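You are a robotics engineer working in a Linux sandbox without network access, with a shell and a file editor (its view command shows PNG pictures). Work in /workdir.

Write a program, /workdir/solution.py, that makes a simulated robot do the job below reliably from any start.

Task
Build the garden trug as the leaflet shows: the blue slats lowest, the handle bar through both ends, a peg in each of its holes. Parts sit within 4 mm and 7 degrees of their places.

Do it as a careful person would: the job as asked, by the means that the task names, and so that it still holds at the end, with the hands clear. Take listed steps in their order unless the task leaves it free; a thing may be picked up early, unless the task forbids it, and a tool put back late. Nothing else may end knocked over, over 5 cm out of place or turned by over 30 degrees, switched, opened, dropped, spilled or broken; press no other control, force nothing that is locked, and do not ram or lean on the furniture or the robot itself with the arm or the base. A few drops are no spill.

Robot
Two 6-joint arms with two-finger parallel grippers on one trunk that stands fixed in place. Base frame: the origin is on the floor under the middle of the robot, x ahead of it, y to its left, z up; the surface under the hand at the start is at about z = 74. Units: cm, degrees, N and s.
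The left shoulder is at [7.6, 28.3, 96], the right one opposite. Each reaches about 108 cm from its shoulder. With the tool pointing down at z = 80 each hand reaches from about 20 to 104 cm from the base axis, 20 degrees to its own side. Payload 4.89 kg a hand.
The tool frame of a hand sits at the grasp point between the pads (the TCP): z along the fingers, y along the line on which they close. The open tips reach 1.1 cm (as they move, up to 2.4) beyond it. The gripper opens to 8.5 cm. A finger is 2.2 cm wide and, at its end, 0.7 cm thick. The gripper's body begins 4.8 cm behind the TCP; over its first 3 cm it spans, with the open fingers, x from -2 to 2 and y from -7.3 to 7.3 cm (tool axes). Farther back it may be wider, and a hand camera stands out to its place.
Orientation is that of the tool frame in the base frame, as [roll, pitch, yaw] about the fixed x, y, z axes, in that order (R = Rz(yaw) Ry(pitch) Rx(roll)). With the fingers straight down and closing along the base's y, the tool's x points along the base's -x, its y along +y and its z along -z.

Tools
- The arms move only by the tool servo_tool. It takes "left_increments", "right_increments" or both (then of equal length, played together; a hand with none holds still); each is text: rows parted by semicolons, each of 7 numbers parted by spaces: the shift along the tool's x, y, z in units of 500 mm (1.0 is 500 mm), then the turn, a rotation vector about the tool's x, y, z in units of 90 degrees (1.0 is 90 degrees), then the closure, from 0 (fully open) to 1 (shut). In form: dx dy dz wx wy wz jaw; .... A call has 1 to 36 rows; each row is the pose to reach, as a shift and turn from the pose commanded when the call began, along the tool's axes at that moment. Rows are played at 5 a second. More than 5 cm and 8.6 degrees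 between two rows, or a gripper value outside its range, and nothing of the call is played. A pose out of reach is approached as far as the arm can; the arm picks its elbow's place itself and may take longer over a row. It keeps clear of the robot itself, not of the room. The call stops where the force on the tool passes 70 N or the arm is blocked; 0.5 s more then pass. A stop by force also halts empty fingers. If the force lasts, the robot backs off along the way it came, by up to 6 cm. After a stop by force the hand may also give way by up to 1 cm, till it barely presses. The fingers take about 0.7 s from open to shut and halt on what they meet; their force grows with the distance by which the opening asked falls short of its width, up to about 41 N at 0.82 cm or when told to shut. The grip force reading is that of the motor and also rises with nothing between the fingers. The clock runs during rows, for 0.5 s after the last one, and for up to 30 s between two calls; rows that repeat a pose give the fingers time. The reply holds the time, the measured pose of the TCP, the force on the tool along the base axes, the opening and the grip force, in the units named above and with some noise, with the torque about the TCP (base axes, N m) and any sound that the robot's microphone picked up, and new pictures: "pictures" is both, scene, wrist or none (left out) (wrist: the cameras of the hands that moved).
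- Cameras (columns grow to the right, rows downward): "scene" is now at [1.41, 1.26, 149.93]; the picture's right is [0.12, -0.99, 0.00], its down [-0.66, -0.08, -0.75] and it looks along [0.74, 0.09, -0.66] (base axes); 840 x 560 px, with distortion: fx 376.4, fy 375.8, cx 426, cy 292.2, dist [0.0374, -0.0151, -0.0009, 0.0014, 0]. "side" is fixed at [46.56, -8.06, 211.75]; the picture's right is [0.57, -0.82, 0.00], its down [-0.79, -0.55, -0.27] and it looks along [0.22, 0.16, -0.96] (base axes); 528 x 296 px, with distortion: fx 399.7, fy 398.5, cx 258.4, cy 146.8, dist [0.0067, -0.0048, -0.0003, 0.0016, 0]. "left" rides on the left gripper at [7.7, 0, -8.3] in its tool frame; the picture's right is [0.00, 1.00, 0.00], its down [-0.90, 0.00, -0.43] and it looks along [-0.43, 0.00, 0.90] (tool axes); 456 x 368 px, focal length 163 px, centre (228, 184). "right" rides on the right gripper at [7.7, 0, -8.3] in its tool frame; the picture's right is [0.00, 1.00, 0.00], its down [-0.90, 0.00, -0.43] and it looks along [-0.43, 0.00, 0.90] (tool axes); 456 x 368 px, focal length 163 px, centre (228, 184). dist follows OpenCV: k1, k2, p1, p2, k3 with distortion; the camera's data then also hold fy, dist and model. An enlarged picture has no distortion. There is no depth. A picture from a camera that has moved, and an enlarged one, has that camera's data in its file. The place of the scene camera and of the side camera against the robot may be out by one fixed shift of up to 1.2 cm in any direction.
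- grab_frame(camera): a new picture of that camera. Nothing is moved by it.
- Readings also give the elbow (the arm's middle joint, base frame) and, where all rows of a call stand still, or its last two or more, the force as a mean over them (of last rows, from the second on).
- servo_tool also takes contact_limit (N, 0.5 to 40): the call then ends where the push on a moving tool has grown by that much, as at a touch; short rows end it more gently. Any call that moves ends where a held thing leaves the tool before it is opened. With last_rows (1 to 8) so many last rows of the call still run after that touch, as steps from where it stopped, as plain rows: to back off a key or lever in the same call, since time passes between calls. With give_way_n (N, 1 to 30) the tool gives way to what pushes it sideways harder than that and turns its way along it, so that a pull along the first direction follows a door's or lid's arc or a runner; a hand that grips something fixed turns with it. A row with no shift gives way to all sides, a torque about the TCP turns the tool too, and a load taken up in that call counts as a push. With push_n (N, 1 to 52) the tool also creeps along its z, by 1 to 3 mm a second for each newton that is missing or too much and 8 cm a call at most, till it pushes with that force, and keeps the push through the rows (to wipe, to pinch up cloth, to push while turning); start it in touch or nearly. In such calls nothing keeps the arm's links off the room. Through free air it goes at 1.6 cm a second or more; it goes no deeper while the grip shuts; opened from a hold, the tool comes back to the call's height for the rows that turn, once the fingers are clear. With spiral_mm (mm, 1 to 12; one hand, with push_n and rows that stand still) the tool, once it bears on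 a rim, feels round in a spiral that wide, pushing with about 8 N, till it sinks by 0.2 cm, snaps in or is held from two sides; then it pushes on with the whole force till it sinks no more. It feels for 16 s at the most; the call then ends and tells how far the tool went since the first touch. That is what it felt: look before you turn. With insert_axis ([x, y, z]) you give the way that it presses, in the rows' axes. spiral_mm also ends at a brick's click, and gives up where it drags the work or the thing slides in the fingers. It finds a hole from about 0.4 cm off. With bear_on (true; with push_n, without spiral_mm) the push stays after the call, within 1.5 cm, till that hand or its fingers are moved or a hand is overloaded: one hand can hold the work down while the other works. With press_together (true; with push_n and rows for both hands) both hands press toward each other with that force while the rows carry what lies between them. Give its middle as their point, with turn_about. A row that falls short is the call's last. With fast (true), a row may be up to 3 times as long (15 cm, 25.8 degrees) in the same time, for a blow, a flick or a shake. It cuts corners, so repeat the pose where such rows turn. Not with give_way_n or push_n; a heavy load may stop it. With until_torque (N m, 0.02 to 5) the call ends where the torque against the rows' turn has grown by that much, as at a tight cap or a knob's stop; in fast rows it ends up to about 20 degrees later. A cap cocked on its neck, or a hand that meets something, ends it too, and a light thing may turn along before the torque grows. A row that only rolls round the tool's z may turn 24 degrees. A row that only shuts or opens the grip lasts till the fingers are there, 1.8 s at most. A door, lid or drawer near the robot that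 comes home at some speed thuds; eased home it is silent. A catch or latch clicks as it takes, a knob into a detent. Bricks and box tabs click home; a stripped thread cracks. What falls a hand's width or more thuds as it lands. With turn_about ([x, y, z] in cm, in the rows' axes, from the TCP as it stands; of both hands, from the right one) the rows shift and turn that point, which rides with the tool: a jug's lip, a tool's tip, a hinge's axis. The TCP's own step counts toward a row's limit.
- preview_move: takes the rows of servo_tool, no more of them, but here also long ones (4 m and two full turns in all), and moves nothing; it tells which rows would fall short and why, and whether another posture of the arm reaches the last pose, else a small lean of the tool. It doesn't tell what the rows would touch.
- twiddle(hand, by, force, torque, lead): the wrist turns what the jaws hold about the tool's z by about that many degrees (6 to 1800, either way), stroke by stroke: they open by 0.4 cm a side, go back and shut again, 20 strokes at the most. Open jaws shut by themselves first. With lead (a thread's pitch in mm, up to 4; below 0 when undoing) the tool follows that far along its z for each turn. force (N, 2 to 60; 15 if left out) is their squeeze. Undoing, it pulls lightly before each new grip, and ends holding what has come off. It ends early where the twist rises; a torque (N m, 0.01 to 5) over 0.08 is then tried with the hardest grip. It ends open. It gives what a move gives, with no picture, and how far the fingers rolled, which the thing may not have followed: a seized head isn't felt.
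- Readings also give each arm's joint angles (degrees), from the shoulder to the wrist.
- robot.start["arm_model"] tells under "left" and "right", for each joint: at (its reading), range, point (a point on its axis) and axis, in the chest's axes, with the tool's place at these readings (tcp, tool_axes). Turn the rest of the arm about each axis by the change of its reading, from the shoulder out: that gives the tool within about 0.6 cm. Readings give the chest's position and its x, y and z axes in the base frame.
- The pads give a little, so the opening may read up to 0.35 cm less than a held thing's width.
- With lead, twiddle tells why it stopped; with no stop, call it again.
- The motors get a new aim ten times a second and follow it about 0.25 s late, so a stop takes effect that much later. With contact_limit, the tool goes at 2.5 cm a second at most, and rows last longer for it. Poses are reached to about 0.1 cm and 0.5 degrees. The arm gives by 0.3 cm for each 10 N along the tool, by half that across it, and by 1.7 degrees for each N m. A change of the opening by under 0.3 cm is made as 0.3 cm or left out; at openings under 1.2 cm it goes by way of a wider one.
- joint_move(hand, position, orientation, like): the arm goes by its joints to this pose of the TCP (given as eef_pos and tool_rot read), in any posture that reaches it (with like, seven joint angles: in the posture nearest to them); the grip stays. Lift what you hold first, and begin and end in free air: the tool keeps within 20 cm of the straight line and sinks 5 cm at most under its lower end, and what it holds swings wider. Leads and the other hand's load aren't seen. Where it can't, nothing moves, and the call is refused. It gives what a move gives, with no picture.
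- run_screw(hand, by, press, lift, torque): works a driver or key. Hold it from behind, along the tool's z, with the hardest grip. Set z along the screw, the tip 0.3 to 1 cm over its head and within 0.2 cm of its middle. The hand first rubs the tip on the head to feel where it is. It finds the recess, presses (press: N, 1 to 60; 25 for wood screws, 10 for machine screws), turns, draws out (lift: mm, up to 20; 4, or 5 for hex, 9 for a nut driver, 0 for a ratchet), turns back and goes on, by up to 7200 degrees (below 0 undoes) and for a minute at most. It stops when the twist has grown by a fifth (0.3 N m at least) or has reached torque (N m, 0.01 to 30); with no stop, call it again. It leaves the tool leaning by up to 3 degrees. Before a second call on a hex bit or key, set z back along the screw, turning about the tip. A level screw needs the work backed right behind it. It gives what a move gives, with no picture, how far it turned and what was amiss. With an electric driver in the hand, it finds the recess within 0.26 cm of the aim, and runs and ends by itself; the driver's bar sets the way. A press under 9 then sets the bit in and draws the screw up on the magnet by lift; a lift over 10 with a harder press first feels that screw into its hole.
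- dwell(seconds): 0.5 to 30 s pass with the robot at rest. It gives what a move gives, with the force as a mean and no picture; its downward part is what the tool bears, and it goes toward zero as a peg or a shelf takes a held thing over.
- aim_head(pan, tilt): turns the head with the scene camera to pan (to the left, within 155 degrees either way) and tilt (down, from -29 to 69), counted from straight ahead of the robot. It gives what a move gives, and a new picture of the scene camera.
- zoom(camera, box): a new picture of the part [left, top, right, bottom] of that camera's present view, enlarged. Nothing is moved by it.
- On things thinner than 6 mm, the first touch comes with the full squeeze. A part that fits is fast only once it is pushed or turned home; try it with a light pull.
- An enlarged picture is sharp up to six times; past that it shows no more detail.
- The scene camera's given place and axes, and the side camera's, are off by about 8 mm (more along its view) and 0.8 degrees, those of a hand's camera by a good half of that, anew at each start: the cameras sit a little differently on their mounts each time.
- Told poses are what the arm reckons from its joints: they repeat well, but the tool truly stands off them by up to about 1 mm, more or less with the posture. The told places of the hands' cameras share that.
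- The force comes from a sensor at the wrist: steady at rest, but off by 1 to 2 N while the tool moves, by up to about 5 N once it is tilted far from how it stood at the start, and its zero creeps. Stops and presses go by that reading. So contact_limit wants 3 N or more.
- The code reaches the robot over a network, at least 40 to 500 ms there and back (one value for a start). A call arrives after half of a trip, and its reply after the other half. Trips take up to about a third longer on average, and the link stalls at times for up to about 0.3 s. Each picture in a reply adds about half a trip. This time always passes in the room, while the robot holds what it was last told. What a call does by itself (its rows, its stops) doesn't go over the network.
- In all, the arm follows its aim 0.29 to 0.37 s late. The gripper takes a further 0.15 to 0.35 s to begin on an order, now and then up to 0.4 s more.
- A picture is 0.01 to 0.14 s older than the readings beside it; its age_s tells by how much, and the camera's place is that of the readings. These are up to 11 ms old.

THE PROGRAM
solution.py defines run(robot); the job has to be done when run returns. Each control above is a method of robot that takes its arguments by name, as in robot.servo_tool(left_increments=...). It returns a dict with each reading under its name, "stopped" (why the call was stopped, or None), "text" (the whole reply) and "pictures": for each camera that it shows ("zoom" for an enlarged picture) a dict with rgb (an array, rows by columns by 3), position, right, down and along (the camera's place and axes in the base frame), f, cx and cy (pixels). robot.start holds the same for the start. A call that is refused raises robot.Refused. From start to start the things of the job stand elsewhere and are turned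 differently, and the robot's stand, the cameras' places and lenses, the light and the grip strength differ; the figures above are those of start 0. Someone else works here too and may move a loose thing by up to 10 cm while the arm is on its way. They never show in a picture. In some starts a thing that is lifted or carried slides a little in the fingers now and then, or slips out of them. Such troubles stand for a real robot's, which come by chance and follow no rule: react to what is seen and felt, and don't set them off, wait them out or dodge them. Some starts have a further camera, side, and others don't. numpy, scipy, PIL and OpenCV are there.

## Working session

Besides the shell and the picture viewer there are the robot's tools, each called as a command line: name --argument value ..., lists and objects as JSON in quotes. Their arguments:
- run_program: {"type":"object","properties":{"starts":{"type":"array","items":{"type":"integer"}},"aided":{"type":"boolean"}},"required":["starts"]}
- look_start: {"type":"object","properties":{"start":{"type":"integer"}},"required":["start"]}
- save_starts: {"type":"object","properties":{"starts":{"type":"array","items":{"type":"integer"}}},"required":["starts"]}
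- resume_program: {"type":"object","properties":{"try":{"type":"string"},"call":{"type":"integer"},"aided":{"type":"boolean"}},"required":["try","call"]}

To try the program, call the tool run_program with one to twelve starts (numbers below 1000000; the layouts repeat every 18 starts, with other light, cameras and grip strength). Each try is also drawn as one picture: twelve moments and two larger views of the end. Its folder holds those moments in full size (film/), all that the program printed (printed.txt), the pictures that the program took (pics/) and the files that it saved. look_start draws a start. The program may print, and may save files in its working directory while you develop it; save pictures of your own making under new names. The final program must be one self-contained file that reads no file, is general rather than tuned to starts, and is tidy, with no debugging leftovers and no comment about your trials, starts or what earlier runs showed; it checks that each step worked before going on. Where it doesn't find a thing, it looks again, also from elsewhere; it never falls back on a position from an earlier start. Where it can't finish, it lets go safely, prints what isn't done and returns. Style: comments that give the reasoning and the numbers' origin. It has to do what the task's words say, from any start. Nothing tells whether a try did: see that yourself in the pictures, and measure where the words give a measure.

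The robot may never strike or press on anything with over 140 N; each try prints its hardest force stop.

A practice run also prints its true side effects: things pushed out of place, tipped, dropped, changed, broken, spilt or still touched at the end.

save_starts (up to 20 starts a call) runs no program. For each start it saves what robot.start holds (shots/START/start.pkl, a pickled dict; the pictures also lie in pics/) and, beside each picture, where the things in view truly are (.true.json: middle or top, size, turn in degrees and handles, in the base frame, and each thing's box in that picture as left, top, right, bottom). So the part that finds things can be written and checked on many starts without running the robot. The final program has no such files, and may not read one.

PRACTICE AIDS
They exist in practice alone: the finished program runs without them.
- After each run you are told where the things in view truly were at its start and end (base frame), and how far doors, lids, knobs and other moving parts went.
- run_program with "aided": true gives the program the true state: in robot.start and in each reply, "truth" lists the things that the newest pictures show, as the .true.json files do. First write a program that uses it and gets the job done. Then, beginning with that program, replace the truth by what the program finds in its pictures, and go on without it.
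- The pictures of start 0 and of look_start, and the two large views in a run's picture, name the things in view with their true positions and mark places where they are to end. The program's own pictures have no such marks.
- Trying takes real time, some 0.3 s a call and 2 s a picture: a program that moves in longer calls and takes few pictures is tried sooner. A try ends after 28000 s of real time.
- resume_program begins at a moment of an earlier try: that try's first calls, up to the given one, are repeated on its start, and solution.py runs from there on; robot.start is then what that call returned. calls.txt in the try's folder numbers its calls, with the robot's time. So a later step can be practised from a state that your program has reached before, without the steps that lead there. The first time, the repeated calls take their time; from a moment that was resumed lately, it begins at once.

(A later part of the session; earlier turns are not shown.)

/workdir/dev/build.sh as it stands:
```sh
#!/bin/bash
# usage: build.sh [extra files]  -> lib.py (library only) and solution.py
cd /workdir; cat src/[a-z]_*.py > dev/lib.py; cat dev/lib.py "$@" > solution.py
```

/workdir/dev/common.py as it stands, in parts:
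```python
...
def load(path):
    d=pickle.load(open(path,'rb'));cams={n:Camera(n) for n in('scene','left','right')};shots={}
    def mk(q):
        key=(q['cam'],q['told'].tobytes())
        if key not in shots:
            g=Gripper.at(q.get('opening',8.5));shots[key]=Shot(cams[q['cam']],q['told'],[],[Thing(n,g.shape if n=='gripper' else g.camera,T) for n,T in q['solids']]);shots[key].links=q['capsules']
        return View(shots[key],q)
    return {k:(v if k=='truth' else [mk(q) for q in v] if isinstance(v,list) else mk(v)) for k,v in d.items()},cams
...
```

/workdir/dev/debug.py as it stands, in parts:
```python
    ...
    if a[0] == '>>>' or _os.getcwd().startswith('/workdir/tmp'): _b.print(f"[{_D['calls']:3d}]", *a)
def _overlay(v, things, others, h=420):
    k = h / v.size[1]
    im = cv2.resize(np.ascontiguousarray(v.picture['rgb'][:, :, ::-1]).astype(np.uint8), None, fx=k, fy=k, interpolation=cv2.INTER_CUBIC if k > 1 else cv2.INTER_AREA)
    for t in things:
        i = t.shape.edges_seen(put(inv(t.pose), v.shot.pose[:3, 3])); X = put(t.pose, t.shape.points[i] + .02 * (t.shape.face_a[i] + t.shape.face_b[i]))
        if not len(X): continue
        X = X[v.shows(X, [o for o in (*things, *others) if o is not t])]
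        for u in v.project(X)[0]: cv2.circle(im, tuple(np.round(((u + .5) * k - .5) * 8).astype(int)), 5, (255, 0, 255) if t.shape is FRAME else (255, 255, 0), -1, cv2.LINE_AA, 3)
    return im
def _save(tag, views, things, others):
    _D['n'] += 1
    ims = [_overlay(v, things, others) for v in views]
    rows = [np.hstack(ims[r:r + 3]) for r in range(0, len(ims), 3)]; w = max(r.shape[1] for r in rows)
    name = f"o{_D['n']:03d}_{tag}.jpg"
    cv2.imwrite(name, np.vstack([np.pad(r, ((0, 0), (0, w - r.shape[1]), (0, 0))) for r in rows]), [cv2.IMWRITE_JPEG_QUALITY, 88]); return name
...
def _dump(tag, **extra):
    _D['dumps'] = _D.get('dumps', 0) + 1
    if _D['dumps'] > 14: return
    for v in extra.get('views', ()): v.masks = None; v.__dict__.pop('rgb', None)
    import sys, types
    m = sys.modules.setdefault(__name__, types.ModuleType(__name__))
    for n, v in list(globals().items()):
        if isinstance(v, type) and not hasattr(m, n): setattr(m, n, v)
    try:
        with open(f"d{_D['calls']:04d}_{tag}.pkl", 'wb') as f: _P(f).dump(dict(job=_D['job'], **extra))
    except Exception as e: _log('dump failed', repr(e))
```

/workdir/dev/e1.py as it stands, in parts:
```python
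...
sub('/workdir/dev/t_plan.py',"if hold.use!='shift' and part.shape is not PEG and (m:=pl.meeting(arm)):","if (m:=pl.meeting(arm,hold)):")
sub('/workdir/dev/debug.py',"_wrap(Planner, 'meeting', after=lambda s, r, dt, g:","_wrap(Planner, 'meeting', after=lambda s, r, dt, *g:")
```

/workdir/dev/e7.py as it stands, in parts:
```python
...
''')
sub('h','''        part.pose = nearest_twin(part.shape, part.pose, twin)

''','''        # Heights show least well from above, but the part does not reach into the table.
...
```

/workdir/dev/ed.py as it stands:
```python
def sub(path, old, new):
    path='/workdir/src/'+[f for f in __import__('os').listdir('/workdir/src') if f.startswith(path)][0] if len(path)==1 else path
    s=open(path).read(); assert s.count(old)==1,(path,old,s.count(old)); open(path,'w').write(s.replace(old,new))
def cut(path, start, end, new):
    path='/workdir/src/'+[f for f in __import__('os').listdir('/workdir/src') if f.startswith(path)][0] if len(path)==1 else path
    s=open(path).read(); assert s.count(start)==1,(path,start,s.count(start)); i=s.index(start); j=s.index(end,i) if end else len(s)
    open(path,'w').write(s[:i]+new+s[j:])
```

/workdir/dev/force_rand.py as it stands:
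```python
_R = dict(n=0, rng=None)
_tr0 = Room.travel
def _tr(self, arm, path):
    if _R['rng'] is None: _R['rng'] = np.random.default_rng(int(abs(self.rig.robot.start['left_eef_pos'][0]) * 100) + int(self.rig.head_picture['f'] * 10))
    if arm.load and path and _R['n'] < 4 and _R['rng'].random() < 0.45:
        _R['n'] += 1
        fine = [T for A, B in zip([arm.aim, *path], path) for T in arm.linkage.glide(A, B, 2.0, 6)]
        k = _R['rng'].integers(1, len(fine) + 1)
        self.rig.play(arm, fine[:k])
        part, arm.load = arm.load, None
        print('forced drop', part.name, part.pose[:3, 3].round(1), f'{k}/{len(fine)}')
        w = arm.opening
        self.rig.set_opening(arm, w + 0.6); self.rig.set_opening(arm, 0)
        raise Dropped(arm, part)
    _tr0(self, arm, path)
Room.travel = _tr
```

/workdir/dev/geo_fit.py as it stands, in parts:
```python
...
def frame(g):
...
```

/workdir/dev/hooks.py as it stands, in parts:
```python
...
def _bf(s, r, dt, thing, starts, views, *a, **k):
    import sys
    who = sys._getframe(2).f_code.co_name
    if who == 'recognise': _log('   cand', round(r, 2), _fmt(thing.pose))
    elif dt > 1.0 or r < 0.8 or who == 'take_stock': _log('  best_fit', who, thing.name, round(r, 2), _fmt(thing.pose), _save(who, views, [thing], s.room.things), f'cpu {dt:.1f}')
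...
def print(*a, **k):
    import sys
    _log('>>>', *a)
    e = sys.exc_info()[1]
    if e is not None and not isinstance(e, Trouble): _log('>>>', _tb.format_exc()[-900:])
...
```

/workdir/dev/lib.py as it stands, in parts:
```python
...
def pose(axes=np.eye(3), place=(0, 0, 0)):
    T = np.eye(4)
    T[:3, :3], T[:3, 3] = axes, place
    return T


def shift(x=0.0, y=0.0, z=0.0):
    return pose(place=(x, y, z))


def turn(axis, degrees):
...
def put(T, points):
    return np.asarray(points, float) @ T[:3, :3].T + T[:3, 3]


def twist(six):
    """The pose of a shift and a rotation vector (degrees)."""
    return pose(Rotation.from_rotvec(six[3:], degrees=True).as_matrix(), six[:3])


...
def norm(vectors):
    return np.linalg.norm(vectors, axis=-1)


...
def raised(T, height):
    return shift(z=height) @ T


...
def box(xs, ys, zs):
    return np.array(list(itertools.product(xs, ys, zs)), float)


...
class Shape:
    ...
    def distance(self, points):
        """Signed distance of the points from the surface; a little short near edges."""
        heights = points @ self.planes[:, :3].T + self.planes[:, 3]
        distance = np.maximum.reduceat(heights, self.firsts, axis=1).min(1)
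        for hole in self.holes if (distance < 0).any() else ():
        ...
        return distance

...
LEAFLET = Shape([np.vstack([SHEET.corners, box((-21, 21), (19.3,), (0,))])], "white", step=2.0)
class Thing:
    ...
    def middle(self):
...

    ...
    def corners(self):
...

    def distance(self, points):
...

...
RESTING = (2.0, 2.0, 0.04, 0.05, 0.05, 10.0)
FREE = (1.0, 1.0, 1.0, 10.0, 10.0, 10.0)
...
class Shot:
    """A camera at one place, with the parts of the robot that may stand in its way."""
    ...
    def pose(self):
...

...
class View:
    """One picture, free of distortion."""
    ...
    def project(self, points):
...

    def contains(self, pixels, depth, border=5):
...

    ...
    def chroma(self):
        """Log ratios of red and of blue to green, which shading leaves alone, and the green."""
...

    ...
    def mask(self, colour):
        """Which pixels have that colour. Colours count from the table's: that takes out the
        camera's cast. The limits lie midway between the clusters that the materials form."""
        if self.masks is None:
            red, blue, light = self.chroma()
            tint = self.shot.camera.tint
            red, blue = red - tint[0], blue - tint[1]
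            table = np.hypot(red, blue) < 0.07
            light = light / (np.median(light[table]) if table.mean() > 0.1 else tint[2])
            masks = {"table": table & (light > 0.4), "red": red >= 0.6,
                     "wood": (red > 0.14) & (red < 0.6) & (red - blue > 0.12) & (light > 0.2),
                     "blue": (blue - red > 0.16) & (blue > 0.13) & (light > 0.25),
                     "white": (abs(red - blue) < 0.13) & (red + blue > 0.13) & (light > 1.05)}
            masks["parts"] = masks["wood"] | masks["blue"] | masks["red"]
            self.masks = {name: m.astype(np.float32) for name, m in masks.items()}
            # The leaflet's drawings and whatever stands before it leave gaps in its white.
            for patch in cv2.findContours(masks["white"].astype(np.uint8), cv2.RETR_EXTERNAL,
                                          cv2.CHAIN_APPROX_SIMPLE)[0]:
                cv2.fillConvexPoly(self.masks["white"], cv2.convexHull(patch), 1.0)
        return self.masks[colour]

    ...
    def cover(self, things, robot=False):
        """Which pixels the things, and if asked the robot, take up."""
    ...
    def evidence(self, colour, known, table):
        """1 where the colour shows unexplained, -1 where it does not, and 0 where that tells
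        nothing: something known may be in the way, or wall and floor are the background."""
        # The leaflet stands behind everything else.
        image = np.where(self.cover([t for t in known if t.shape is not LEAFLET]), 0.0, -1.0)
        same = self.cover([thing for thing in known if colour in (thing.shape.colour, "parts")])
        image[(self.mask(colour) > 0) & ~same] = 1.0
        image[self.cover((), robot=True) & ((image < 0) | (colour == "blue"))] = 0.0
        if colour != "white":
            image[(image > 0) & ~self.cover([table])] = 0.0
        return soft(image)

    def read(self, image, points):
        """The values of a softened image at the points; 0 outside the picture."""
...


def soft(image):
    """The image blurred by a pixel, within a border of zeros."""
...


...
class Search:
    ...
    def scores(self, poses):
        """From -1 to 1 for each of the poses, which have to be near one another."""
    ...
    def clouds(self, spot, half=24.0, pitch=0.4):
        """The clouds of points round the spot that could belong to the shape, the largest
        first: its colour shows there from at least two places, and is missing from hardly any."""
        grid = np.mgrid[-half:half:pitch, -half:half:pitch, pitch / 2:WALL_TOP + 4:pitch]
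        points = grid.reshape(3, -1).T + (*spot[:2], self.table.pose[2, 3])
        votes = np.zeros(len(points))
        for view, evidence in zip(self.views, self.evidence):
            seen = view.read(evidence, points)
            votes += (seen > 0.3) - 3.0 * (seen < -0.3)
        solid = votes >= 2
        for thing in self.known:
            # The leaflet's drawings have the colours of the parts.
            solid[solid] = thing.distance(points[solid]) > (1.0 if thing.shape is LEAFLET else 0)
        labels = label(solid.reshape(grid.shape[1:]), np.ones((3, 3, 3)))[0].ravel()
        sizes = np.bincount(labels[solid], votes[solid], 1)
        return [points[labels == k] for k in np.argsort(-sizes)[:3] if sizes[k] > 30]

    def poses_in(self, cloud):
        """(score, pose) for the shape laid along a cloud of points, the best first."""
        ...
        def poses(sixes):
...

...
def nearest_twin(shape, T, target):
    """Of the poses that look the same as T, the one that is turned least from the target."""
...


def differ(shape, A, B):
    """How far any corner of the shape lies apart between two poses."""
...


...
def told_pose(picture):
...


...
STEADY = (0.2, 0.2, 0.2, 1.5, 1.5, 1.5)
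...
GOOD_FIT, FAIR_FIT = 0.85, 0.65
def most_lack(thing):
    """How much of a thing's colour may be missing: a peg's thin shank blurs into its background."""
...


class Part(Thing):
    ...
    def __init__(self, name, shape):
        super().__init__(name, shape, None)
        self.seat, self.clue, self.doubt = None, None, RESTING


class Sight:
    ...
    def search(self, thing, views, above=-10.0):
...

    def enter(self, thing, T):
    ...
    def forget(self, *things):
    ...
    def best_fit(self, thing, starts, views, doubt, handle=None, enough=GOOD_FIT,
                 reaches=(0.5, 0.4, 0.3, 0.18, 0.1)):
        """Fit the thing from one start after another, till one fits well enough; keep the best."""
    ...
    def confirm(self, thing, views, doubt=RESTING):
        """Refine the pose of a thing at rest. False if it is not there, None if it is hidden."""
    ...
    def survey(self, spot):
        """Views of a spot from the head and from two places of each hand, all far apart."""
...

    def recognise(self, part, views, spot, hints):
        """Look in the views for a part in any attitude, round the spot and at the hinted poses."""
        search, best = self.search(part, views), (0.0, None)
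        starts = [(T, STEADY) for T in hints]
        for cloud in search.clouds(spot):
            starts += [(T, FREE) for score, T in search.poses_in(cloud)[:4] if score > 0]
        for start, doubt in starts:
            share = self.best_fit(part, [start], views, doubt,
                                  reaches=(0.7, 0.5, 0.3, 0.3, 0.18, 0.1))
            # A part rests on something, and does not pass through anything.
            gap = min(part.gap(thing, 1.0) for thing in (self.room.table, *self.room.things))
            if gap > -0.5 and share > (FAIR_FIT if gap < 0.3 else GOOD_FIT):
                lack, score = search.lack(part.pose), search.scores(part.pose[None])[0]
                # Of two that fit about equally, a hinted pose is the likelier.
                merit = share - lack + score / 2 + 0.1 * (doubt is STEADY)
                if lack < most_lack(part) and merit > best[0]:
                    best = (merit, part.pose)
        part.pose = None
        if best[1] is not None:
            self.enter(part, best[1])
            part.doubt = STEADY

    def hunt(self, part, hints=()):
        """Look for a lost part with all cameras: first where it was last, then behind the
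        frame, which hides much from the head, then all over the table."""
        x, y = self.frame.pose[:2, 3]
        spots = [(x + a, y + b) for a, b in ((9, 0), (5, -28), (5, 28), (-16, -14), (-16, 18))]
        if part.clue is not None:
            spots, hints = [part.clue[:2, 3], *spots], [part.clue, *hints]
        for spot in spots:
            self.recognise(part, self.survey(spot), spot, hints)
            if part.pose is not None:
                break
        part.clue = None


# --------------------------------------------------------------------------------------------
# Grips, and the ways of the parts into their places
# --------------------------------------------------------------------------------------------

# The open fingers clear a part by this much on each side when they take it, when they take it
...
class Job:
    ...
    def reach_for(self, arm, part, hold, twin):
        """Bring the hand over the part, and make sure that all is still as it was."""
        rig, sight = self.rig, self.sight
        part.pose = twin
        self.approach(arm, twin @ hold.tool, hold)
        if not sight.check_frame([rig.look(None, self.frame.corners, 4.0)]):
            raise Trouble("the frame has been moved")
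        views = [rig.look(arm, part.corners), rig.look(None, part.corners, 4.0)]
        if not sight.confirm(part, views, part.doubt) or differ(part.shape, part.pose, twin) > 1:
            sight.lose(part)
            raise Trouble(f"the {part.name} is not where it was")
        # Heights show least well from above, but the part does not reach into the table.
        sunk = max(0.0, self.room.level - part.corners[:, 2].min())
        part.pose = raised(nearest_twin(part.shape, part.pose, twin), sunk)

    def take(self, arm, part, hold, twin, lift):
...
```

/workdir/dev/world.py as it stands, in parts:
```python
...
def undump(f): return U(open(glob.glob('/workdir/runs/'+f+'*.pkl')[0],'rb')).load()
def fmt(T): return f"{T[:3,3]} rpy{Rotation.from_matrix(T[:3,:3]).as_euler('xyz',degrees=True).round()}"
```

View /workdir/tmp/a.jpg

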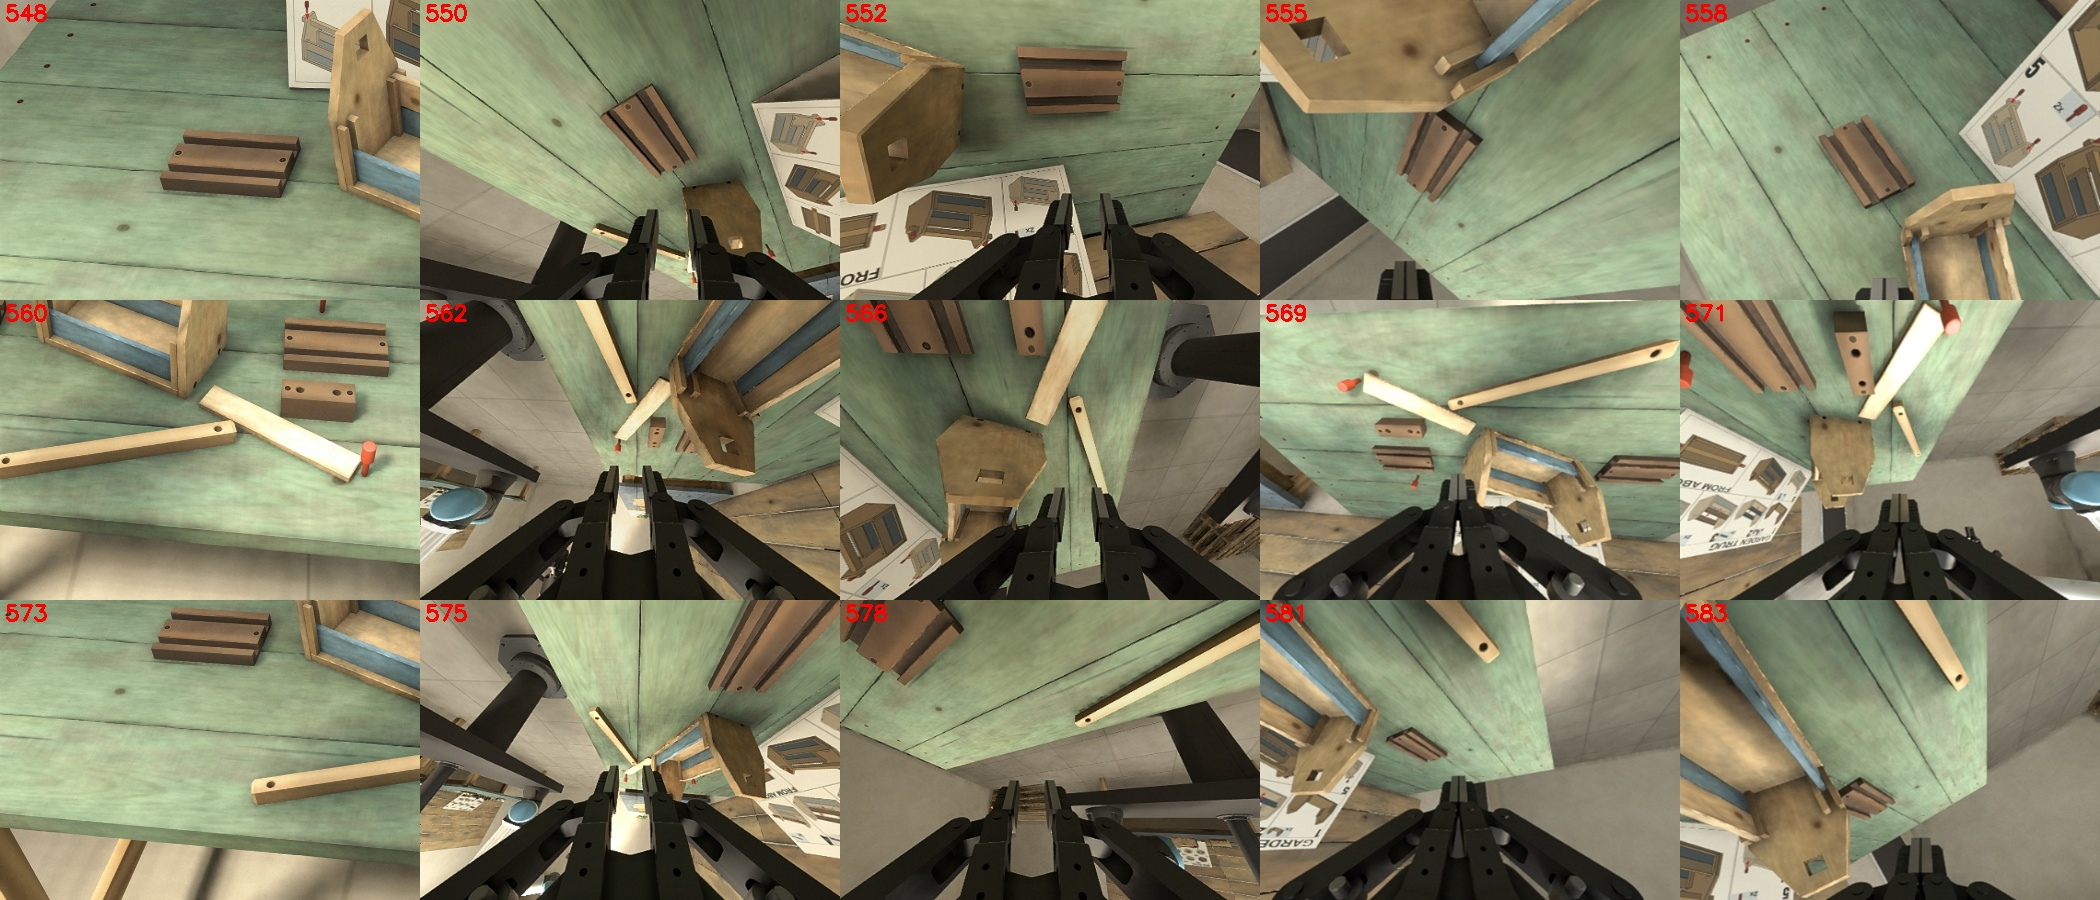

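```bash
cd /workdir/dev; cat > t_col2.py <<'E'
from world import *
d=undump('019_start1/d0365_rec');job=d['job']
cams={'scene':job.rig.head,**{a.name:a.camera for a in job.rig.arms}}
T=shift(71.7,-0.2,74.9)@turn('z',-118)
P=put(T,box(np.linspace(-9,9,7),(0,),(0,)))
for n,c in ((560,'scene'),(562,'left'),(566,'left'),(569,'right'),(571,'right')):
    f=f'/workdir/runs/019_start1/pics/{n}_zoom';pic=json.load(open(f+'.json'));pic['rgb']=cv2.imread(f+'.png')[:,:,::-1]
    v=View(Shot(cams[c],told_pose(pic),[]),pic);px,dp=v.project(P);ok=v.contains(px,dp);px=px.round().astype(int)
    r,b,g=v.chroma();t=cams[c].tint;m=v.mask('wood');tb=v.mask('table')>0
    print(n,np.round(t,2).tolist(),'tablemed',np.median(g[tb]),np.percentile(g[tb],[90,99,99.9]))
    print('  ',' '.join(f"{pic['rgb'][y,x].tolist()} {r[y,x]-t[0]:.2f},{b[y,x]-t[1]:.2f}:{int(m[y,x])}" for x,y in px[ok]))
E
python3 t_col2.py
```

```text
560 [-0.10000000149011612, -0.23000000417232513, 171.69000244140625] tablemed 163.9648 [211.8 225.3 232.7]
   [253, 236, 185] 0.17,-0.01:1 [255, 252, 207] 0.11,0.03:0 [254, 253, 208] 0.10,0.04:0 [255, 255, 223] 0.10,0.09:0 [253, 252, 249] 0.10,0.22:0 [255, 255, 250] 0.10,0.22:0 [254, 255, 250] 0.09,0.22:0
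562 [-0.07000000029802322, -0.27000001072883606, 145.91000366210938] tablemed 135.31807 [180.9 199.6 207.3]
   [240, 211, 157] 0.19,-0.03:1 [245, 230, 177] 0.13,0.01:0 [246, 234, 187] 0.12,0.05:0 [244, 235, 189] 0.11,0.06:0 [245, 240, 206] 0.09,0.12:0 [245, 240, 204] 0.09,0.11:0 [246, 239, 200] 0.10,0.09:0
566 [-0.07000000029802322, -0.27000001072883606, 145.91000366210938] tablemed 115.525955 [157.2 180.2 186.6]
   [216, 192, 141] 0.19,-0.03:1 [216, 188, 138] 0.21,-0.04:1 [213, 180, 129] 0.23,-0.06:1 [210, 179, 131] 0.23,-0.04:1 [222, 208, 164] 0.13,0.04:0 [220, 209, 166] 0.12,0.04:0
569 [-0.11999999731779099, -0.20999999344348907, 156.0800018310547] tablemed 169.96121 [208.6 225.1 234. ]
   [254, 237, 185] 0.18,-0.03:1 [255, 247, 193] 0.15,-0.03:1 [255, 251, 197] 0.13,-0.03:0 [255, 255, 210] 0.12,0.02:0 [255, 255, 244] 0.11,0.17:0 [254, 255, 249] 0.11,0.19:0 [255, 255, 243] 0.12,0.17:0
571 [-0.11999999731779099, -0.20999999344348907, 156.0800018310547] tablemed 165.59949 [224.3 238.  245.7]
   [255, 246, 195] 0.15,-0.02:1 [254, 253, 206] 0.12,0.01:0 [255, 255, 217] 0.12,0.06:0 [254, 255, 224] 0.11,0.09:0 [255, 255, 255] 0.12,0.21:0 [255, 255, 255] 0.12,0.21:0 [255, 255, 254] 0.12,0.21:0
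```

```bash
cd /workdir/dev; cat > e17.py <<'E'
from ed import *
sub('c','''                     "white": (abs(red - blue) < 0.13) & (red + blue > 0.13) & (light > 1.05)}
''','''                     "white": (abs(red - blue) < 0.13) & (red + blue > 0.13) & (light > 1.05),
                     "glare": (red > 0.08) & (red < 0.6) & (light > 1.2)}
''')
sub('c','''        image[(self.mask(colour) > 0) & ~same] = 1.0
''','''        image[(self.mask(colour) > 0) & ~same] = 1.0
        if colour == "wood":
            # In full light, bare wood pales till it is as white as the leaflet.
            image[(self.mask("glare") > 0) & ~self.cover(known)] = 1.0
''')
sub('c','''        votes = np.zeros(len(points))
        for view, evidence in zip(self.views, self.evidence):
            seen = view.read(evidence, points)
            votes += (seen > 0.3) - 3.0 * (seen < -0.3)
        solid = votes >= 2
        for thing in self.known:
            # The leaflet's drawings have the colours of the parts.
            solid[solid] = thing.distance(points[solid]) > (1.0 if thing.shape is LEAFLET else 0)
''','''        votes, leaflets = np.zeros(len(points)), [t for t in self.known if t.shape is LEAFLET]
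        for view, evidence in zip(self.views, self.evidence):
            # The leaflet's drawings have the colours of the parts.
            seen = view.read(np.minimum(evidence, 1 - soft(view.cover(leaflets))), points)
            votes += (seen > 0.3) - 3.0 * (seen < -0.3)
        solid = votes >= 2
        for thing in self.known:
            solid[solid] = thing.distance(points[solid]) > (1.5 if thing in leaflets else 0)
''')
E
python3 e17.py; ./build.sh debug.py 2>/dev/null; cd /workdir; dev/build.sh dev/debug.py dev/hooks.py dev/force_rand.py; cd dev; cat > t_ev.py <<'E'
from world import *
import lib
d=undump(sys.argv[1]);job,views,part=d['job'],d['views'],d['part']
s=job.sight.search(part,views);ims=[]
for v,e in zip(views,s.evidence):
    a=cv2.resize(v.picture['rgb'][:,:,::-1].astype(np.uint8),(380,290));b=cv2.resize(((e[1:-1,1:-1]+1)*127).astype(np.uint8),(380,290))
    ims.append(np.vstack([a,np.dstack([b]*3)]))
cv2.imwrite('/workdir/tmp/a.jpg',np.hstack(ims))
for c in s.clouds(d['spot']):
    print(len(c),c.mean(0),np.ptp(c,axis=0))
    for sc,T in s.poses_in(c)[:5]:
        sh=job.sight.best_fit(part,[T],views,FREE,reaches=(0.7,0.5,0.3,0.3,0.18,0.1));print('   %.2f'%sc,fmt(T),'-> %.2f'%sh,fmt(part.pose))
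E
python3 t_ev.py 019_start5/d0202
```

```text
1484 [ 83.9 -12.6  76.3] [8.8 5.6 5.6]
   0.34 [ 77.7 -15.1  76.5] rpy[ 148.  -10. -161.] -> 0.34 [ 77.4 -15.1  76.3] rpy[ 146.   -7. -162.]
   0.34 [ 77.5 -14.9  76.8] rpy[  45.  -10. -157.] -> 0.45 [ 77.3 -15.   76.5] rpy[  56.   -6. -157.]
   0.32 [ 77.7 -14.9  77.2] rpy[  72.   -9. -158.] -> 0.62 [ 77.4 -15.   76.6] rpy[  86.   -2. -159.]
   0.30 [ 77.8 -15.4  77.1] rpy[  96.   -8. -157.] -> 0.60 [ 77.5 -15.1  76.8] rpy[ 102.   -2. -158.]
   0.28 [ 77.8 -14.9  77.5] rpy[  79.  -11. -159.] -> 0.51 [ 77.6 -15.   76.8] rpy[  90.   -4. -158.]
1249 [ 70.3 -17.7  76.3] [6.4 6.  5.2]
   0.70 [ 77.3 -15.1  76.3] rpy[  88.   -0. -159.] -> 0.84 [ 77.3 -15.1  76.3] rpy[  90.    0. -159.]
   0.69 [ 77.3 -15.1  76.2] rpy[  88.   -0. -159.] -> 0.84 [ 77.3 -15.1  76.3] rpy[  90.    0. -159.]
   0.69 [ 77.3 -15.1  76.2] rpy[  90.   -0. -159.] -> 0.84 [ 77.3 -15.1  76.3] rpy[  90.    0. -159.]
   0.62 [ 77.5 -15.   75.8] rpy[  67.   -1. -159.] -> 0.84 [ 77.3 -15.1  76.3] rpy[  90.    0. -159.]
   0.56 [ 77.5 -15.1  76. ] rpy[ 121.   -2. -159.] -> 0.84 [ 77.3 -15.1  76.3] rpy[  90.    0. -159.]
1204 [ 77.3 -12.7  77. ] [ 2.8 13.6  8. ]
   -0.05 [77.3 -6.4 76.3] rpy[ -4.   1. -91.] -> 0.32 [77.  -6.5 76.4] rpy[ -4.   3. -89.]
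   -0.05 [77.3 -6.3 76.4] rpy[175.   2. -91.] -> 0.32 [77.1 -6.  76.5] rpy[176.   7. -88.]
   -0.07 [77.3 -6.  77.4] rpy[ -6.   4. -90.] -> 0.31 [77.2 -6.  77.3] rpy[ -6.   2. -87.]
   -0.11 [75.8 -6.  77.2] rpy[110.  11. -90.] -> 0.29 [75.7 -6.3 77.2] rpy[120.  13. -89.]
   -0.11 [75.9 -5.9 77.1] rpy[115.  10. -90.] -> 0.29 [75.7 -6.3 77.1] rpy[119.  12. -89.]
```

View /workdir/tmp/a.jpg

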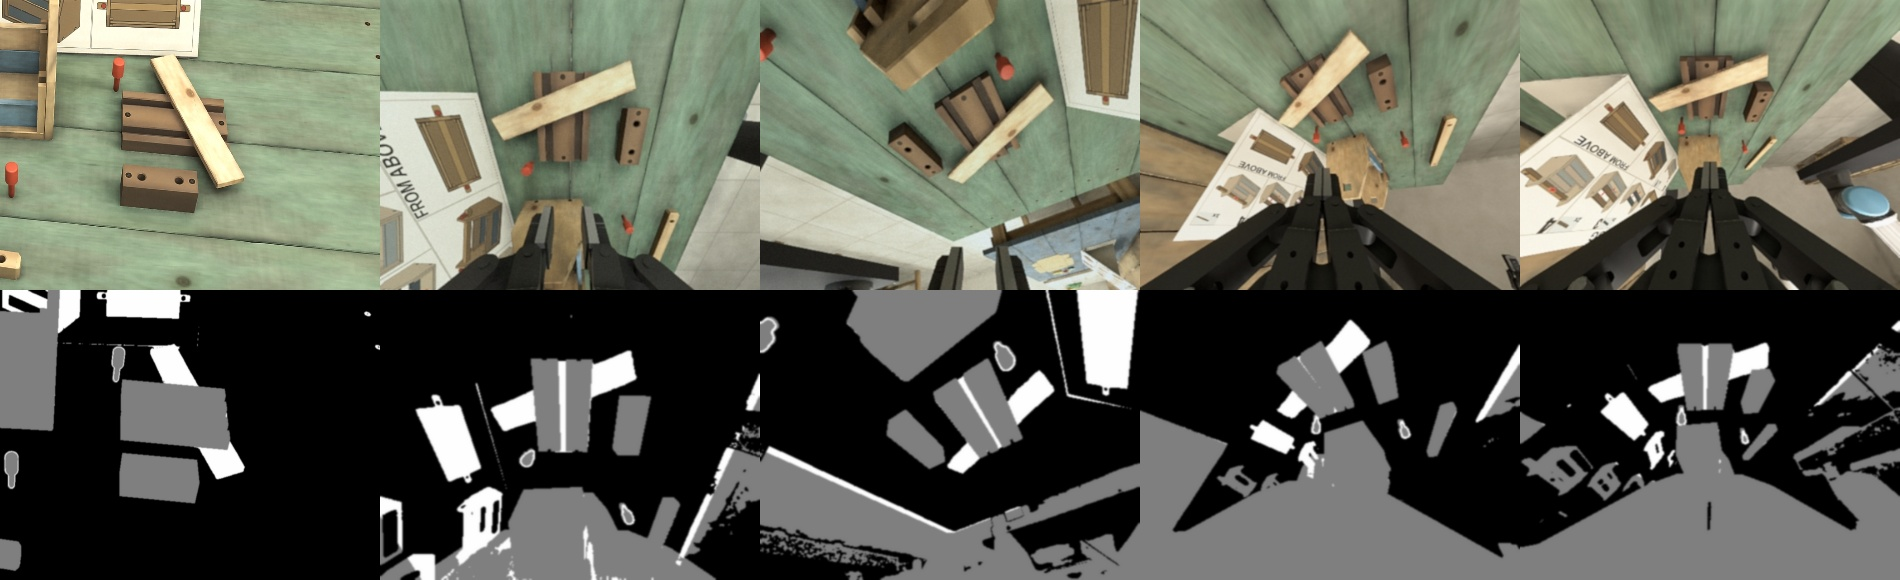

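```bash
cd /workdir/dev; cat > e18.py <<'E'
from ed import *
sub('c','''        return [points[labels == k] for k in np.argsort(-sizes)[:3] if sizes[k] > 30]
''','''        clouds = [points[labels == k] for k in np.argsort(-sizes)[:3] if sizes[k] > 30]
        # Where a part lies across a thing of its own colour, only its two ends stand out.
        return clouds + [np.vstack(pair) for pair in itertools.combinations(clouds, 2)
                         if norm(np.ptp(np.vstack(pair), axis=0)) < 2.3 * self.shape.radius]
''')
sub('f','''        self.seat, self.clue, self.doubt = None, None, RESTING
''','''        self.seat, self.clue = None, None
''')
cut('f','''    def recognise(self''',None,'''    def recognise(self, part, views, spot, hints):
        """Look in the views for a part in any attitude, round the spot and at the hinted poses."""
        search, reaches = self.search(part, views), (0.7, 0.5, 0.3, 0.3, 0.18, 0.1)

        def fitted(starts, doubt):
            return self.best_fit(part, starts, views, doubt, reaches=reaches), part.pose

        rough = sorted((fitted([T], FREE) for cloud in search.clouds(spot)
                        for score, T in search.poses_in(cloud)[:4] if score > 0),
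                       key=lambda entry: -entry[0])
        # A fit that is nearly right may have caught on a wrong edge, and is jolted off it.
        jolts = np.random.default_rng(0).normal(size=(5, 6)) * (0.3, 0.3, 0.3, 15, 2, 2)
        rough += [fitted([T, *(T @ twist(jolt) for jolt in jolts)], FREE)
                  for share, T in rough[:3] if 0.45 < share < GOOD_FIT]
        # Of two that fit about equally, a hinted pose is the likelier. But an empty seat has
        # many of the edges that its part would have, so a hint has to fit well.
        options = [(share, T, FAIR_FIT, 0.0) for share, T in rough]
        options += [(*fitted([T], STEADY), GOOD_FIT - 0.05, 0.1) for T in hints]
        best = (0.0, None)
        for share, part.pose, least, bonus in options:
            # A part rests on something, and does not pass through anything.
            gap = min(part.gap(thing, 1.0) for thing in (self.room.table, *self.room.things))
            if gap > -0.5 and share > (least if gap < 0.3 else GOOD_FIT):
                lack, score = search.lack(part.pose), search.scores(part.pose[None])[0]
                merit = share - lack + score / 2 + bonus
                if lack < most_lack(part) and merit > best[0]:
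                    best = (merit, part.pose)
        part.pose = None
        if best[1] is not None:
            self.enter(part, best[1])

    def hunt(self, part, hints=()):
        """Look for a lost part with all cameras: first where it was last, then behind the
        frame, which hides much from the head, then all over the table."""
        x, y = self.frame.pose[:2, 3]
        spots = [(x + a, y + b) for a, b in ((9, 0), (5, -28), (5, 28), (-16, -14), (-16, 18))]
        if part.clue is not None:
            spots, hints = [part.clue[:2, 3], *spots], [part.clue, *hints]
        for spot in spots:
            self.recognise(part, self.survey(spot), spot, hints)
            if part.pose is not None and norm(part.middle[:2] - spot) > 14:
                # At the edge of the views it shows too poorly to be sure of it.
                spot, seen = part.middle[:2], part.pose
                self.forget(part)
                self.recognise(part, self.survey(spot), spot, [seen])
            if part.pose is not None:
                break
        part.clue = None
''')
sub('h','''        if not sight.confirm(part, views, part.doubt) or differ''','''        if not sight.confirm(part, views) or differ''')
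sub('h','''        # Heights show least well from above, but the part does not reach into the table.
        sunk = max(0.0, self.room.level - part.corners[:, 2].min())
        part.pose = raised(nearest_twin(part.shape, part.pose, twin), sunk)
''','''        part.pose = nearest_twin(part.shape, part.pose, twin)
''')
E
python3 e18.py; grep -n "doubt" ../src/*.py | grep -v "^../src/c_"; sed -i "s/if who == 'recognise': _log('   cand'/if who == 'fitted': _log('   cand'/" hooks.py; sed -i 's/> 14: return/> 24: return/' debug.py; cd /workdir; dev/build.sh dev/debug.py dev/hooks.py dev/force_rand.py; cd dev; (timeout 560 python3 t_y.py 019_start5 019_start0 019_start2 019_start3 019_start4 > ../tmp/y1.txt 2>&1 &) ; timeout 560 python3 t_y.py 019_start1 019_start6 019_start7 019_start8 019_start9 > ../tmp/y2.txt 2>&1; sleep 5; cat ../tmp/y1.txt ../tmp/y2.txt
```

```text
../src/f_sight.py:69:    def best_fit(self, thing, starts, views, doubt, handle=None, enough=GOOD_FIT,
../src/f_sight.py:75:            unknowns = [loose(thing, doubt, handle)]
../src/f_sight.py:167:        doubt = (1, 1, 1, 0.7, 0.7, 3)
../src/f_sight.py:168:        self.best_fit(frame, (rough @ twist(jolt) for jolt in jolts), [view], doubt,
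../src/f_sight.py:172:        share = self.best_fit(frame, (rough @ twist(0.3 * jolt) for jolt in jolts), [view], doubt,
../src/f_sight.py:212:    def confirm(self, thing, views, doubt=RESTING):
../src/f_sight.py:222:            unknowns = [loose(thing, doubt), *self.slack(views)]
../src/f_sight.py:304:        def fitted(starts, doubt):
../src/f_sight.py:305:            return self.best_fit(part, starts, views, doubt, reaches=reaches), part.pose
019_start5/d0096_rec blue slat [56.7 -0.5 75.9] rpy[  -0.    0. -164.] | was [56.66 -0.47 75.88] rpy[ -0.2 0. -164.5] o028_recogn
019_start5/d0202_rec plain slat [ 77.3 -15.1  76.3] rpy[  90.    0. -159.] | was False o045_recognise.jpg cpu 5.2
019_start5/d0213_rec plain slat False | was False o046_recognise.jpg cpu 5.9
019_start5/d0226_rec plain slat False | was False o047_recognise.jpg cpu 6.9
019_start5/d0239_rec plain slat False | was False o048_recognise.jpg cpu 2.8
019_start5/d0251_rec plain slat [ 77.3 -15.2  76.5] rpy[  78.    0. -158.] | was False o049_recognise.jpg cpu 5.6
019_start5/d0263_rec plain slat False | was [74.34 15.68 81.09] rpy[-5.7 -0.7 93.7] o050_recogni
019_start5/d0290_rec plain slat [ 77.9 -14.7  76.7] rpy[  78.   -2. -161.] | was False o053_recognise.jpg cpu 7.8
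019_start5/d0301_rec plain slat False | was False o054_recognise.jpg cpu 7.3
019_start5/d0314_rec plain slat False | was False o055_recognise.jpg cpu 7.7
019_start5/d0327_rec plain slat False | was False o056_recognise.jpg cpu 3.5
019_start5/d0339_rec plain slat [ 77.3 -15.2  76.5] rpy[  77.    0. -159.] | was [74.43 15.72 81.02] rpy[ 5.6 0.8 -86.1] o057_recogni
019_start5/d0366_rec plain slat False | was False o060_recognise.jpg cpu 6.9
019_start5/d0377_rec plain slat False | was False o061_recognise.jpg cpu 6.3
019_start0/d0065_rec blue slat [71.5 40.7 74.4] rpy[ 89.  -0. 102.] | was [71.5 40.68 74.43] rpy[ 89.4 -0.1 102.1] o016_recogn
019_start0/d0130_rec blue slat [63.5  8.  75.9] rpy[  77.    6. -158.] | was [63.47 8.04 75.85] rpy[ 76.6 6.4 -158.4] o026_recogn
019_start0/d0156_rec blue slat [62.7 10.1 75.8] rpy[  76.    7. -159.] | was [62.75 10.14 75.8 ] rpy[ 76.4 6.8 -159.2] o029_recog
019_start0/d0182_rec blue slat [62.1 12.5 75.5] rpy[  93.    6. -159.] | was [62.14 12.48 75.54] rpy[ 92.7 6.2 -159.2] o032_recog
019_start0/d0212_rec blue slat [59.   7.9 74.4] rpy[ 90.  -0. -90.] | was [59.04 7.9 74.4 ] rpy[ 89.9 -0.1 -90.3] o035_recogni
019_start0/d0271_rec blue slat [57.8 11.9 74.4] rpy[ 90.   0. 160.] | was [57.79 11.88 74.4 ] rpy[ 90. 0.1 159.6] o040_recogni
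019_start2/d0108_rec blue slat [67.7 21.6 77.6] rpy[ 0. -3. 88.] | was [67.72 21.63 77.63] rpy[ 0.1 -3. 88. ] o023_recognis
019_start2/d0239_rec bar [ 49.8 -28.8  74.9] rpy[   1.   -0. -125.] | was [ 49.81 -28.84 74.92] rpy[ 1. -0. -124.9] o045_recog
019_start2/d0266_rec bar [ 50.3 -28.9  74.9] rpy[   1.    0. -125.] | was [ 50.28 -28.89 74.88] rpy[-179.1 0.1 -125.1] o048_re
019_start3/d0098_rec blue slat [69.4 -9.4 74.5] rpy[ 90.  -0. -91.] | was [69.41 -9.39 74.48] rpy[ 90. -0.3 -91.4] o027_recogn
019_start3/d0212_rec plain slat [ 78.1 -11.2  75.4] rpy[ 82.   4. 111.] | was [ 78.08 -11.16 75.41] rpy[ 82.1 3.8 110.7] o042_reco
019_start3/d0256_rec plain slat [66.   2.3 76.4] rpy[ 90.   0. 175.] | was [66.06 2.28 76.4 ] rpy[ 89.9 0.1 175.1] o045_recogni
019_start3/d0288_rec plain slat [ 67.6 -12.4  74.4] rpy[  90.   -0. -115.] | was [ 67.58 -12.4 74.41] rpy[ 90.3 -0.1 -115. ] o048_rec
019_start4/d0046_rec peg [83.7 33.2 76.4] rpy[ 1.  0. -5.] | was [83.66 33.23 76.45] rpy[ 0.6 0.3 -4.6] o015_recognis
019_start4/d0077_rec blue slat [73.8 37.5 75.9] rpy[180.   0. 138.] | was [73.77 37.47 75.92] rpy[179.7 0.1 138. ] o018_recogn
019_start1/d0098_rec blue slat [60.9 14.4 75.8] rpy[ 112.    5. -110.] | was [60.92 14.35 75.84] rpy[ 112.5 5.4 -109.8] o023_reco
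019_start1/d0119_rec blue slat [60.9 14.3 75.8] rpy[-112.   -5.   70.] | was [60.92 14.35 75.84] rpy[-112.3 -5.4 70.2] o026_recog
019_start1/d0140_rec blue slat [61.  14.3 75.5] rpy[  94.    6. -110.] | was [60.91 14.31 75.83] rpy[-111.7 -5.6 70.2] o029_recog
019_start1/d0166_rec blue slat [62.  13.6 75.6] rpy[  94.    7. -117.] | was [61.96 13.65 75.9 ] rpy[ 111.4 6. -117. ] o032_recog
019_start1/d0192_rec blue slat [63.1 12.7 76.1] rpy[ 112.    7. -125.] | was [63.12 12.67 76.08] rpy[ 111.9 7. -125. ] o035_recog
019_start1/d0213_rec blue slat [63.1 12.7 76. ] rpy[-112.   -7.   55.] | was [63.12 12.68 76.04] rpy[-111.9 -6.9 55.1] o038_recog
019_start1/d0234_rec blue slat [63.1 12.7 76.1] rpy[-111.   -7.   55.] | was [63.12 12.67 76.08] rpy[-111.5 -7. 55.1] o041_recogn
019_start1/d0255_rec blue slat [63.1 12.7 76.1] rpy[-111.   -7.   55.] | was [63.12 12.67 76.06] rpy[-111.4 -6.9 55.1] o044_recog
019_start1/d0276_rec blue slat [63.1 12.7 76.1] rpy[-112.   -7.   55.] | was [63.12 12.67 76.07] rpy[-111.6 -7.1 55.1] o047_recog
019_start1/d0297_rec blue slat [63.1 12.7 76.1] rpy[-112.   -7.   55.] | was [63.13 12.69 76.06] rpy[-112.1 -6.9 55. ] o050_recog
019_start1/d0318_rec blue slat [63.1 12.7 76. ] rpy[-112.   -7.   55.] | was [63.12 12.68 76.05] rpy[-111.8 -7. 55. ] o053_recogn
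019_start1/d0344_rec blue slat [64.1 11.5 76.1] rpy[ 112.    8. -133.] | was [64.13 11.5 76.11] rpy[ 112.3 7.6 -133.4] o056_recog
019_start1/d0365_rec blue slat [64.2 11.4 75.9] rpy[  93.    8. -133.] | was [64.19 11.43 75.88] rpy[ 92.9 7.9 -133.4] o059_recog
019_start6/d0161_rec plain slat [75.3 -2.7 76.6] rpy[  63.   -7. -104.] | was [75.32 -2.66 76.59] rpy[116.6 7.3 75.8] o037_recogni
019_start6/d0235_rec bar [66.9 38.6 75. ] rpy[  90.   -0. -103.] | was [66.91 38.65 75.03] rpy[ 89.8 -0. -102.7] o046_recog
019_start6/d0265_rec bar [58.2  8.9 75. ] rpy[ 89.   0. 113.] | was [58.16 8.85 75. ] rpy[ 89.1 0. 113. ] o049_recognise
019_start6/d0310_rec bar [58.5  2.  75. ] rpy[  0.   0. 117.] | was [58.48 2.03 74.99] rpy[ 0.2 0.1 116.9] o052_recognis
019_start7/d0044_rec peg [83.1  1.2 76.6] rpy[-1. -1.  3.] | was [83.13 1.23 76.58] rpy[-1.2 -0.6 3.1] o011_recognise
019_start7/d0076_rec blue slat [85.2 27.9 75.9] rpy[-1. -0. 96.] | was [85.2 27.94 75.87] rpy[-0.9 -0. 96.2] o014_recognise
019_start7/d0141_rec blue slat [67.5 14.6 75.6] rpy[120.  -4. -74.] | was [67.49 14.56 75.63] rpy[119.6 -4. -73.5] o025_recogn
019_start7/d0166_rec blue slat [69.3 15.2 75.7] rpy[ 90.  -0. 116.] | was [69.27 15.24 75.65] rpy[ 90.2 -0. 115.7] o028_recogn
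019_start7/d0197_rec blue slat [ 54.1 -13.2  74.5] rpy[-90.  -0.  90.] | was [ 54.12 -13.18 74.45] rpy[-89.6 -0. 90. ] o031_recog
019_start7/d0227_rec blue slat [ 54.7 -13.   74.5] rpy[ 89.  -0. -90.] | was [ 54.75 -12.99 74.46] rpy[ 89.5 -0. -89.7] o034_reco
019_start7/d0248_rec blue slat [ 54.7 -22.5  74.5] rpy[ 89.   0. -90.] | was [ 54.74 -22.53 74.47] rpy[ 89.3 0.1 -89.7] o037_reco
019_start7/d0279_rec blue slat [55.3 -6.3 74.4] rpy[ 90.   0. -99.] | was [55.28 -6.31 74.44] rpy[ 89.7 0.1 -98.9] o040_recogn
019_start8/d0066_rec blue slat [70.  18.  75.8] rpy[   0.    0. -107.] | was [69.98 17.96 75.83] rpy[ 0.3 0.3 -106.8] o018_recogn
019_start8/d0095_rec blue slat [70.3 21.  75.9] rpy[-180.   -0.   78.] | was [70.31 20.95 75.92] rpy[-179.6 -0. 77.9] o021_recogn
019_start8/d0157_rec blue slat [ 70.7 -13.9  75.9] rpy[ 0.  0. 85.] | was [ 70.71 -13.91 75.9 ] rpy[ 0.1 0. 85.2] o030_recogni
019_start8/d0187_rec blue slat [ 59.3 -11.2  78.1] rpy[ -3.  13. 169.] | was [ 59.27 -11.23 78.12] rpy[ -2.8 12.6 169. ] o033_rec
019_start8/d0328_rec bar [64.5 36.7 75. ] rpy[   0.    0. -103.] | was [64.46 36.65 74.97] rpy[ 0.1 0.1 -103. ] o057_recogn
019_start9/d0065_rec blue slat [82.6 43.8 74.5] rpy[ 90.   0. 121.] | was [82.58 43.78 74.5 ] rpy[ 89.8 0.2 121.4] o020_recogn
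019_start9/d0097_rec blue slat [ 69.  -13.   74.4] rpy[-90.  -0.  90.] | was [ 69.02 -13.04 74.4 ] rpy[-90.3 -0.4 90.1] o023_reco
019_start9/d0127_rec blue slat [69.5  3.1 74.4] rpy[  89.    0. -151.] | was [69.51 3.14 74.38] rpy[ 88.7 0.1 -150.7] o026_recogn
019_start9/d0157_rec blue slat [68.7  3.5 74.4] rpy[  90.    0. -161.] | was [68.68 3.52 74.39] rpy[ 90.4 0.2 -160.7] o029_recogn
019_start9/d0187_rec blue slat [68.6  4.1 74.4] rpy[  91.    0. -166.] | was [68.62 4.12 74.4 ] rpy[ 91.2 0.1 -166.3] o032_recogn
```

```bash
cd /workdir/dev; cat > t_roll.py <<'E'
from world import *
import lib
exec(open('/workdir/dev/debug.py').read().split('def _save')[0].split("_LOG = ")[0]); 
src=open('/workdir/dev/debug.py').read(); exec(src[src.index('def _overlay'):src.index('def _save')])
d=undump(sys.argv[1]);job,views,part=d['job'],d['views'],d['part'];s=job.sight
s.recognise(part,views,d['spot'],d['hints']);T0=part.pose;s.forget(part);se=s.search(part,views)
res=[]
for roll in range(-40,41,10):
    sh=s.best_fit(part,[T0@turn('x',roll)],views,FREE,reaches=(0.7,0.5,0.3,0.3,0.18,0.1));T=part.pose
    sh2=s.best_fit(part,[T0@turn('x',roll)],views,FREE,reaches=(0.3,0.3,0.18,0.1));T2=part.pose
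    print(roll,'%.2f score %.2f lack %.2f low %.2f'%(sh,se.scores(T[None])[0],se.lack(T),put(T,part.shape.corners)[:,2].min()),fmt(T),'| %.2f'%sh2,fmt(T2));res.append((sh,T))
res.sort(key=lambda e:-e[0]);A=res[0][1];B=next((T for _,T in res if differ(part.shape,T,A)>0.4),A)
rows=[]
for T in (A,B):
    part.pose=T;ims=[]
    for v in views:
        im=_overlay(v,[part],job.room.things,h=int(v.size[1]*2));px=v.project(put(T0,part.shape.corners))[0]*2
        c=((px.min(0)+px.max(0))/2).astype(int);r=int(np.ptp(px,axis=0).max()/2+10)
        im=cv2.copyMakeBorder(im,2000,2000,2000,2000,0)[c[1]+2000-r:c[1]+2000+r,c[0]+2000-r:c[0]+2000+r];ims.append(cv2.resize(im,(400,400)))
    rows.append(np.hstack(ims))
cv2.imwrite('/workdir/tmp/a.jpg',np.vstack(rows))
E
python3 t_roll.py 019_start1/d0098
```

```text
-40 0.79 score 0.82 lack 0.00 low 73.89 [61.01 14.34 75.53] rpy[  95.    6. -110.] | 0.61 [60.99 14.34 75.8 ] rpy[  84.    6. -110.]
-30 0.79 score 0.82 lack 0.00 low 73.89 [61.01 14.34 75.53] rpy[  95.    6. -110.] | 0.60 [61.   14.34 75.8 ] rpy[  84.    6. -110.]
-20 0.82 score 0.79 lack 0.00 low 73.78 [60.91 14.37 75.81] rpy[ 112.    5. -110.] | 0.79 [61.01 14.34 75.53] rpy[  95.    6. -110.]
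-10 0.84 score 0.79 lack 0.00 low 73.76 [60.92 14.35 75.84] rpy[ 112.    5. -110.] | 0.84 [60.91 14.36 75.84] rpy[ 112.    5. -110.]
0 0.84 score 0.79 lack 0.00 low 73.76 [60.92 14.35 75.84] rpy[ 112.    5. -110.] | 0.84 [60.92 14.35 75.84] rpy[ 112.    5. -110.]
10 0.84 score 0.79 lack 0.00 low 73.76 [60.92 14.35 75.84] rpy[ 113.    5. -110.] | 0.85 [60.92 14.35 75.84] rpy[ 113.    5. -110.]
20 0.84 score 0.79 lack 0.00 low 73.76 [60.92 14.35 75.84] rpy[ 113.    5. -110.] | 0.83 [60.92 14.37 75.8 ] rpy[ 113.    6. -110.]
30 0.85 score 0.78 lack 0.00 low 73.75 [60.92 14.36 75.84] rpy[ 113.    5. -110.] | 0.43 [60.88 14.5  75.83] rpy[ 147.    5. -110.]
40 0.47 score 0.36 lack 0.06 low 72.90 [60.87 14.52 75.8 ] rpy[ 151.    6. -110.] | 0.48 [60.86 14.52 75.8 ] rpy[ 152.    5. -110.]
```

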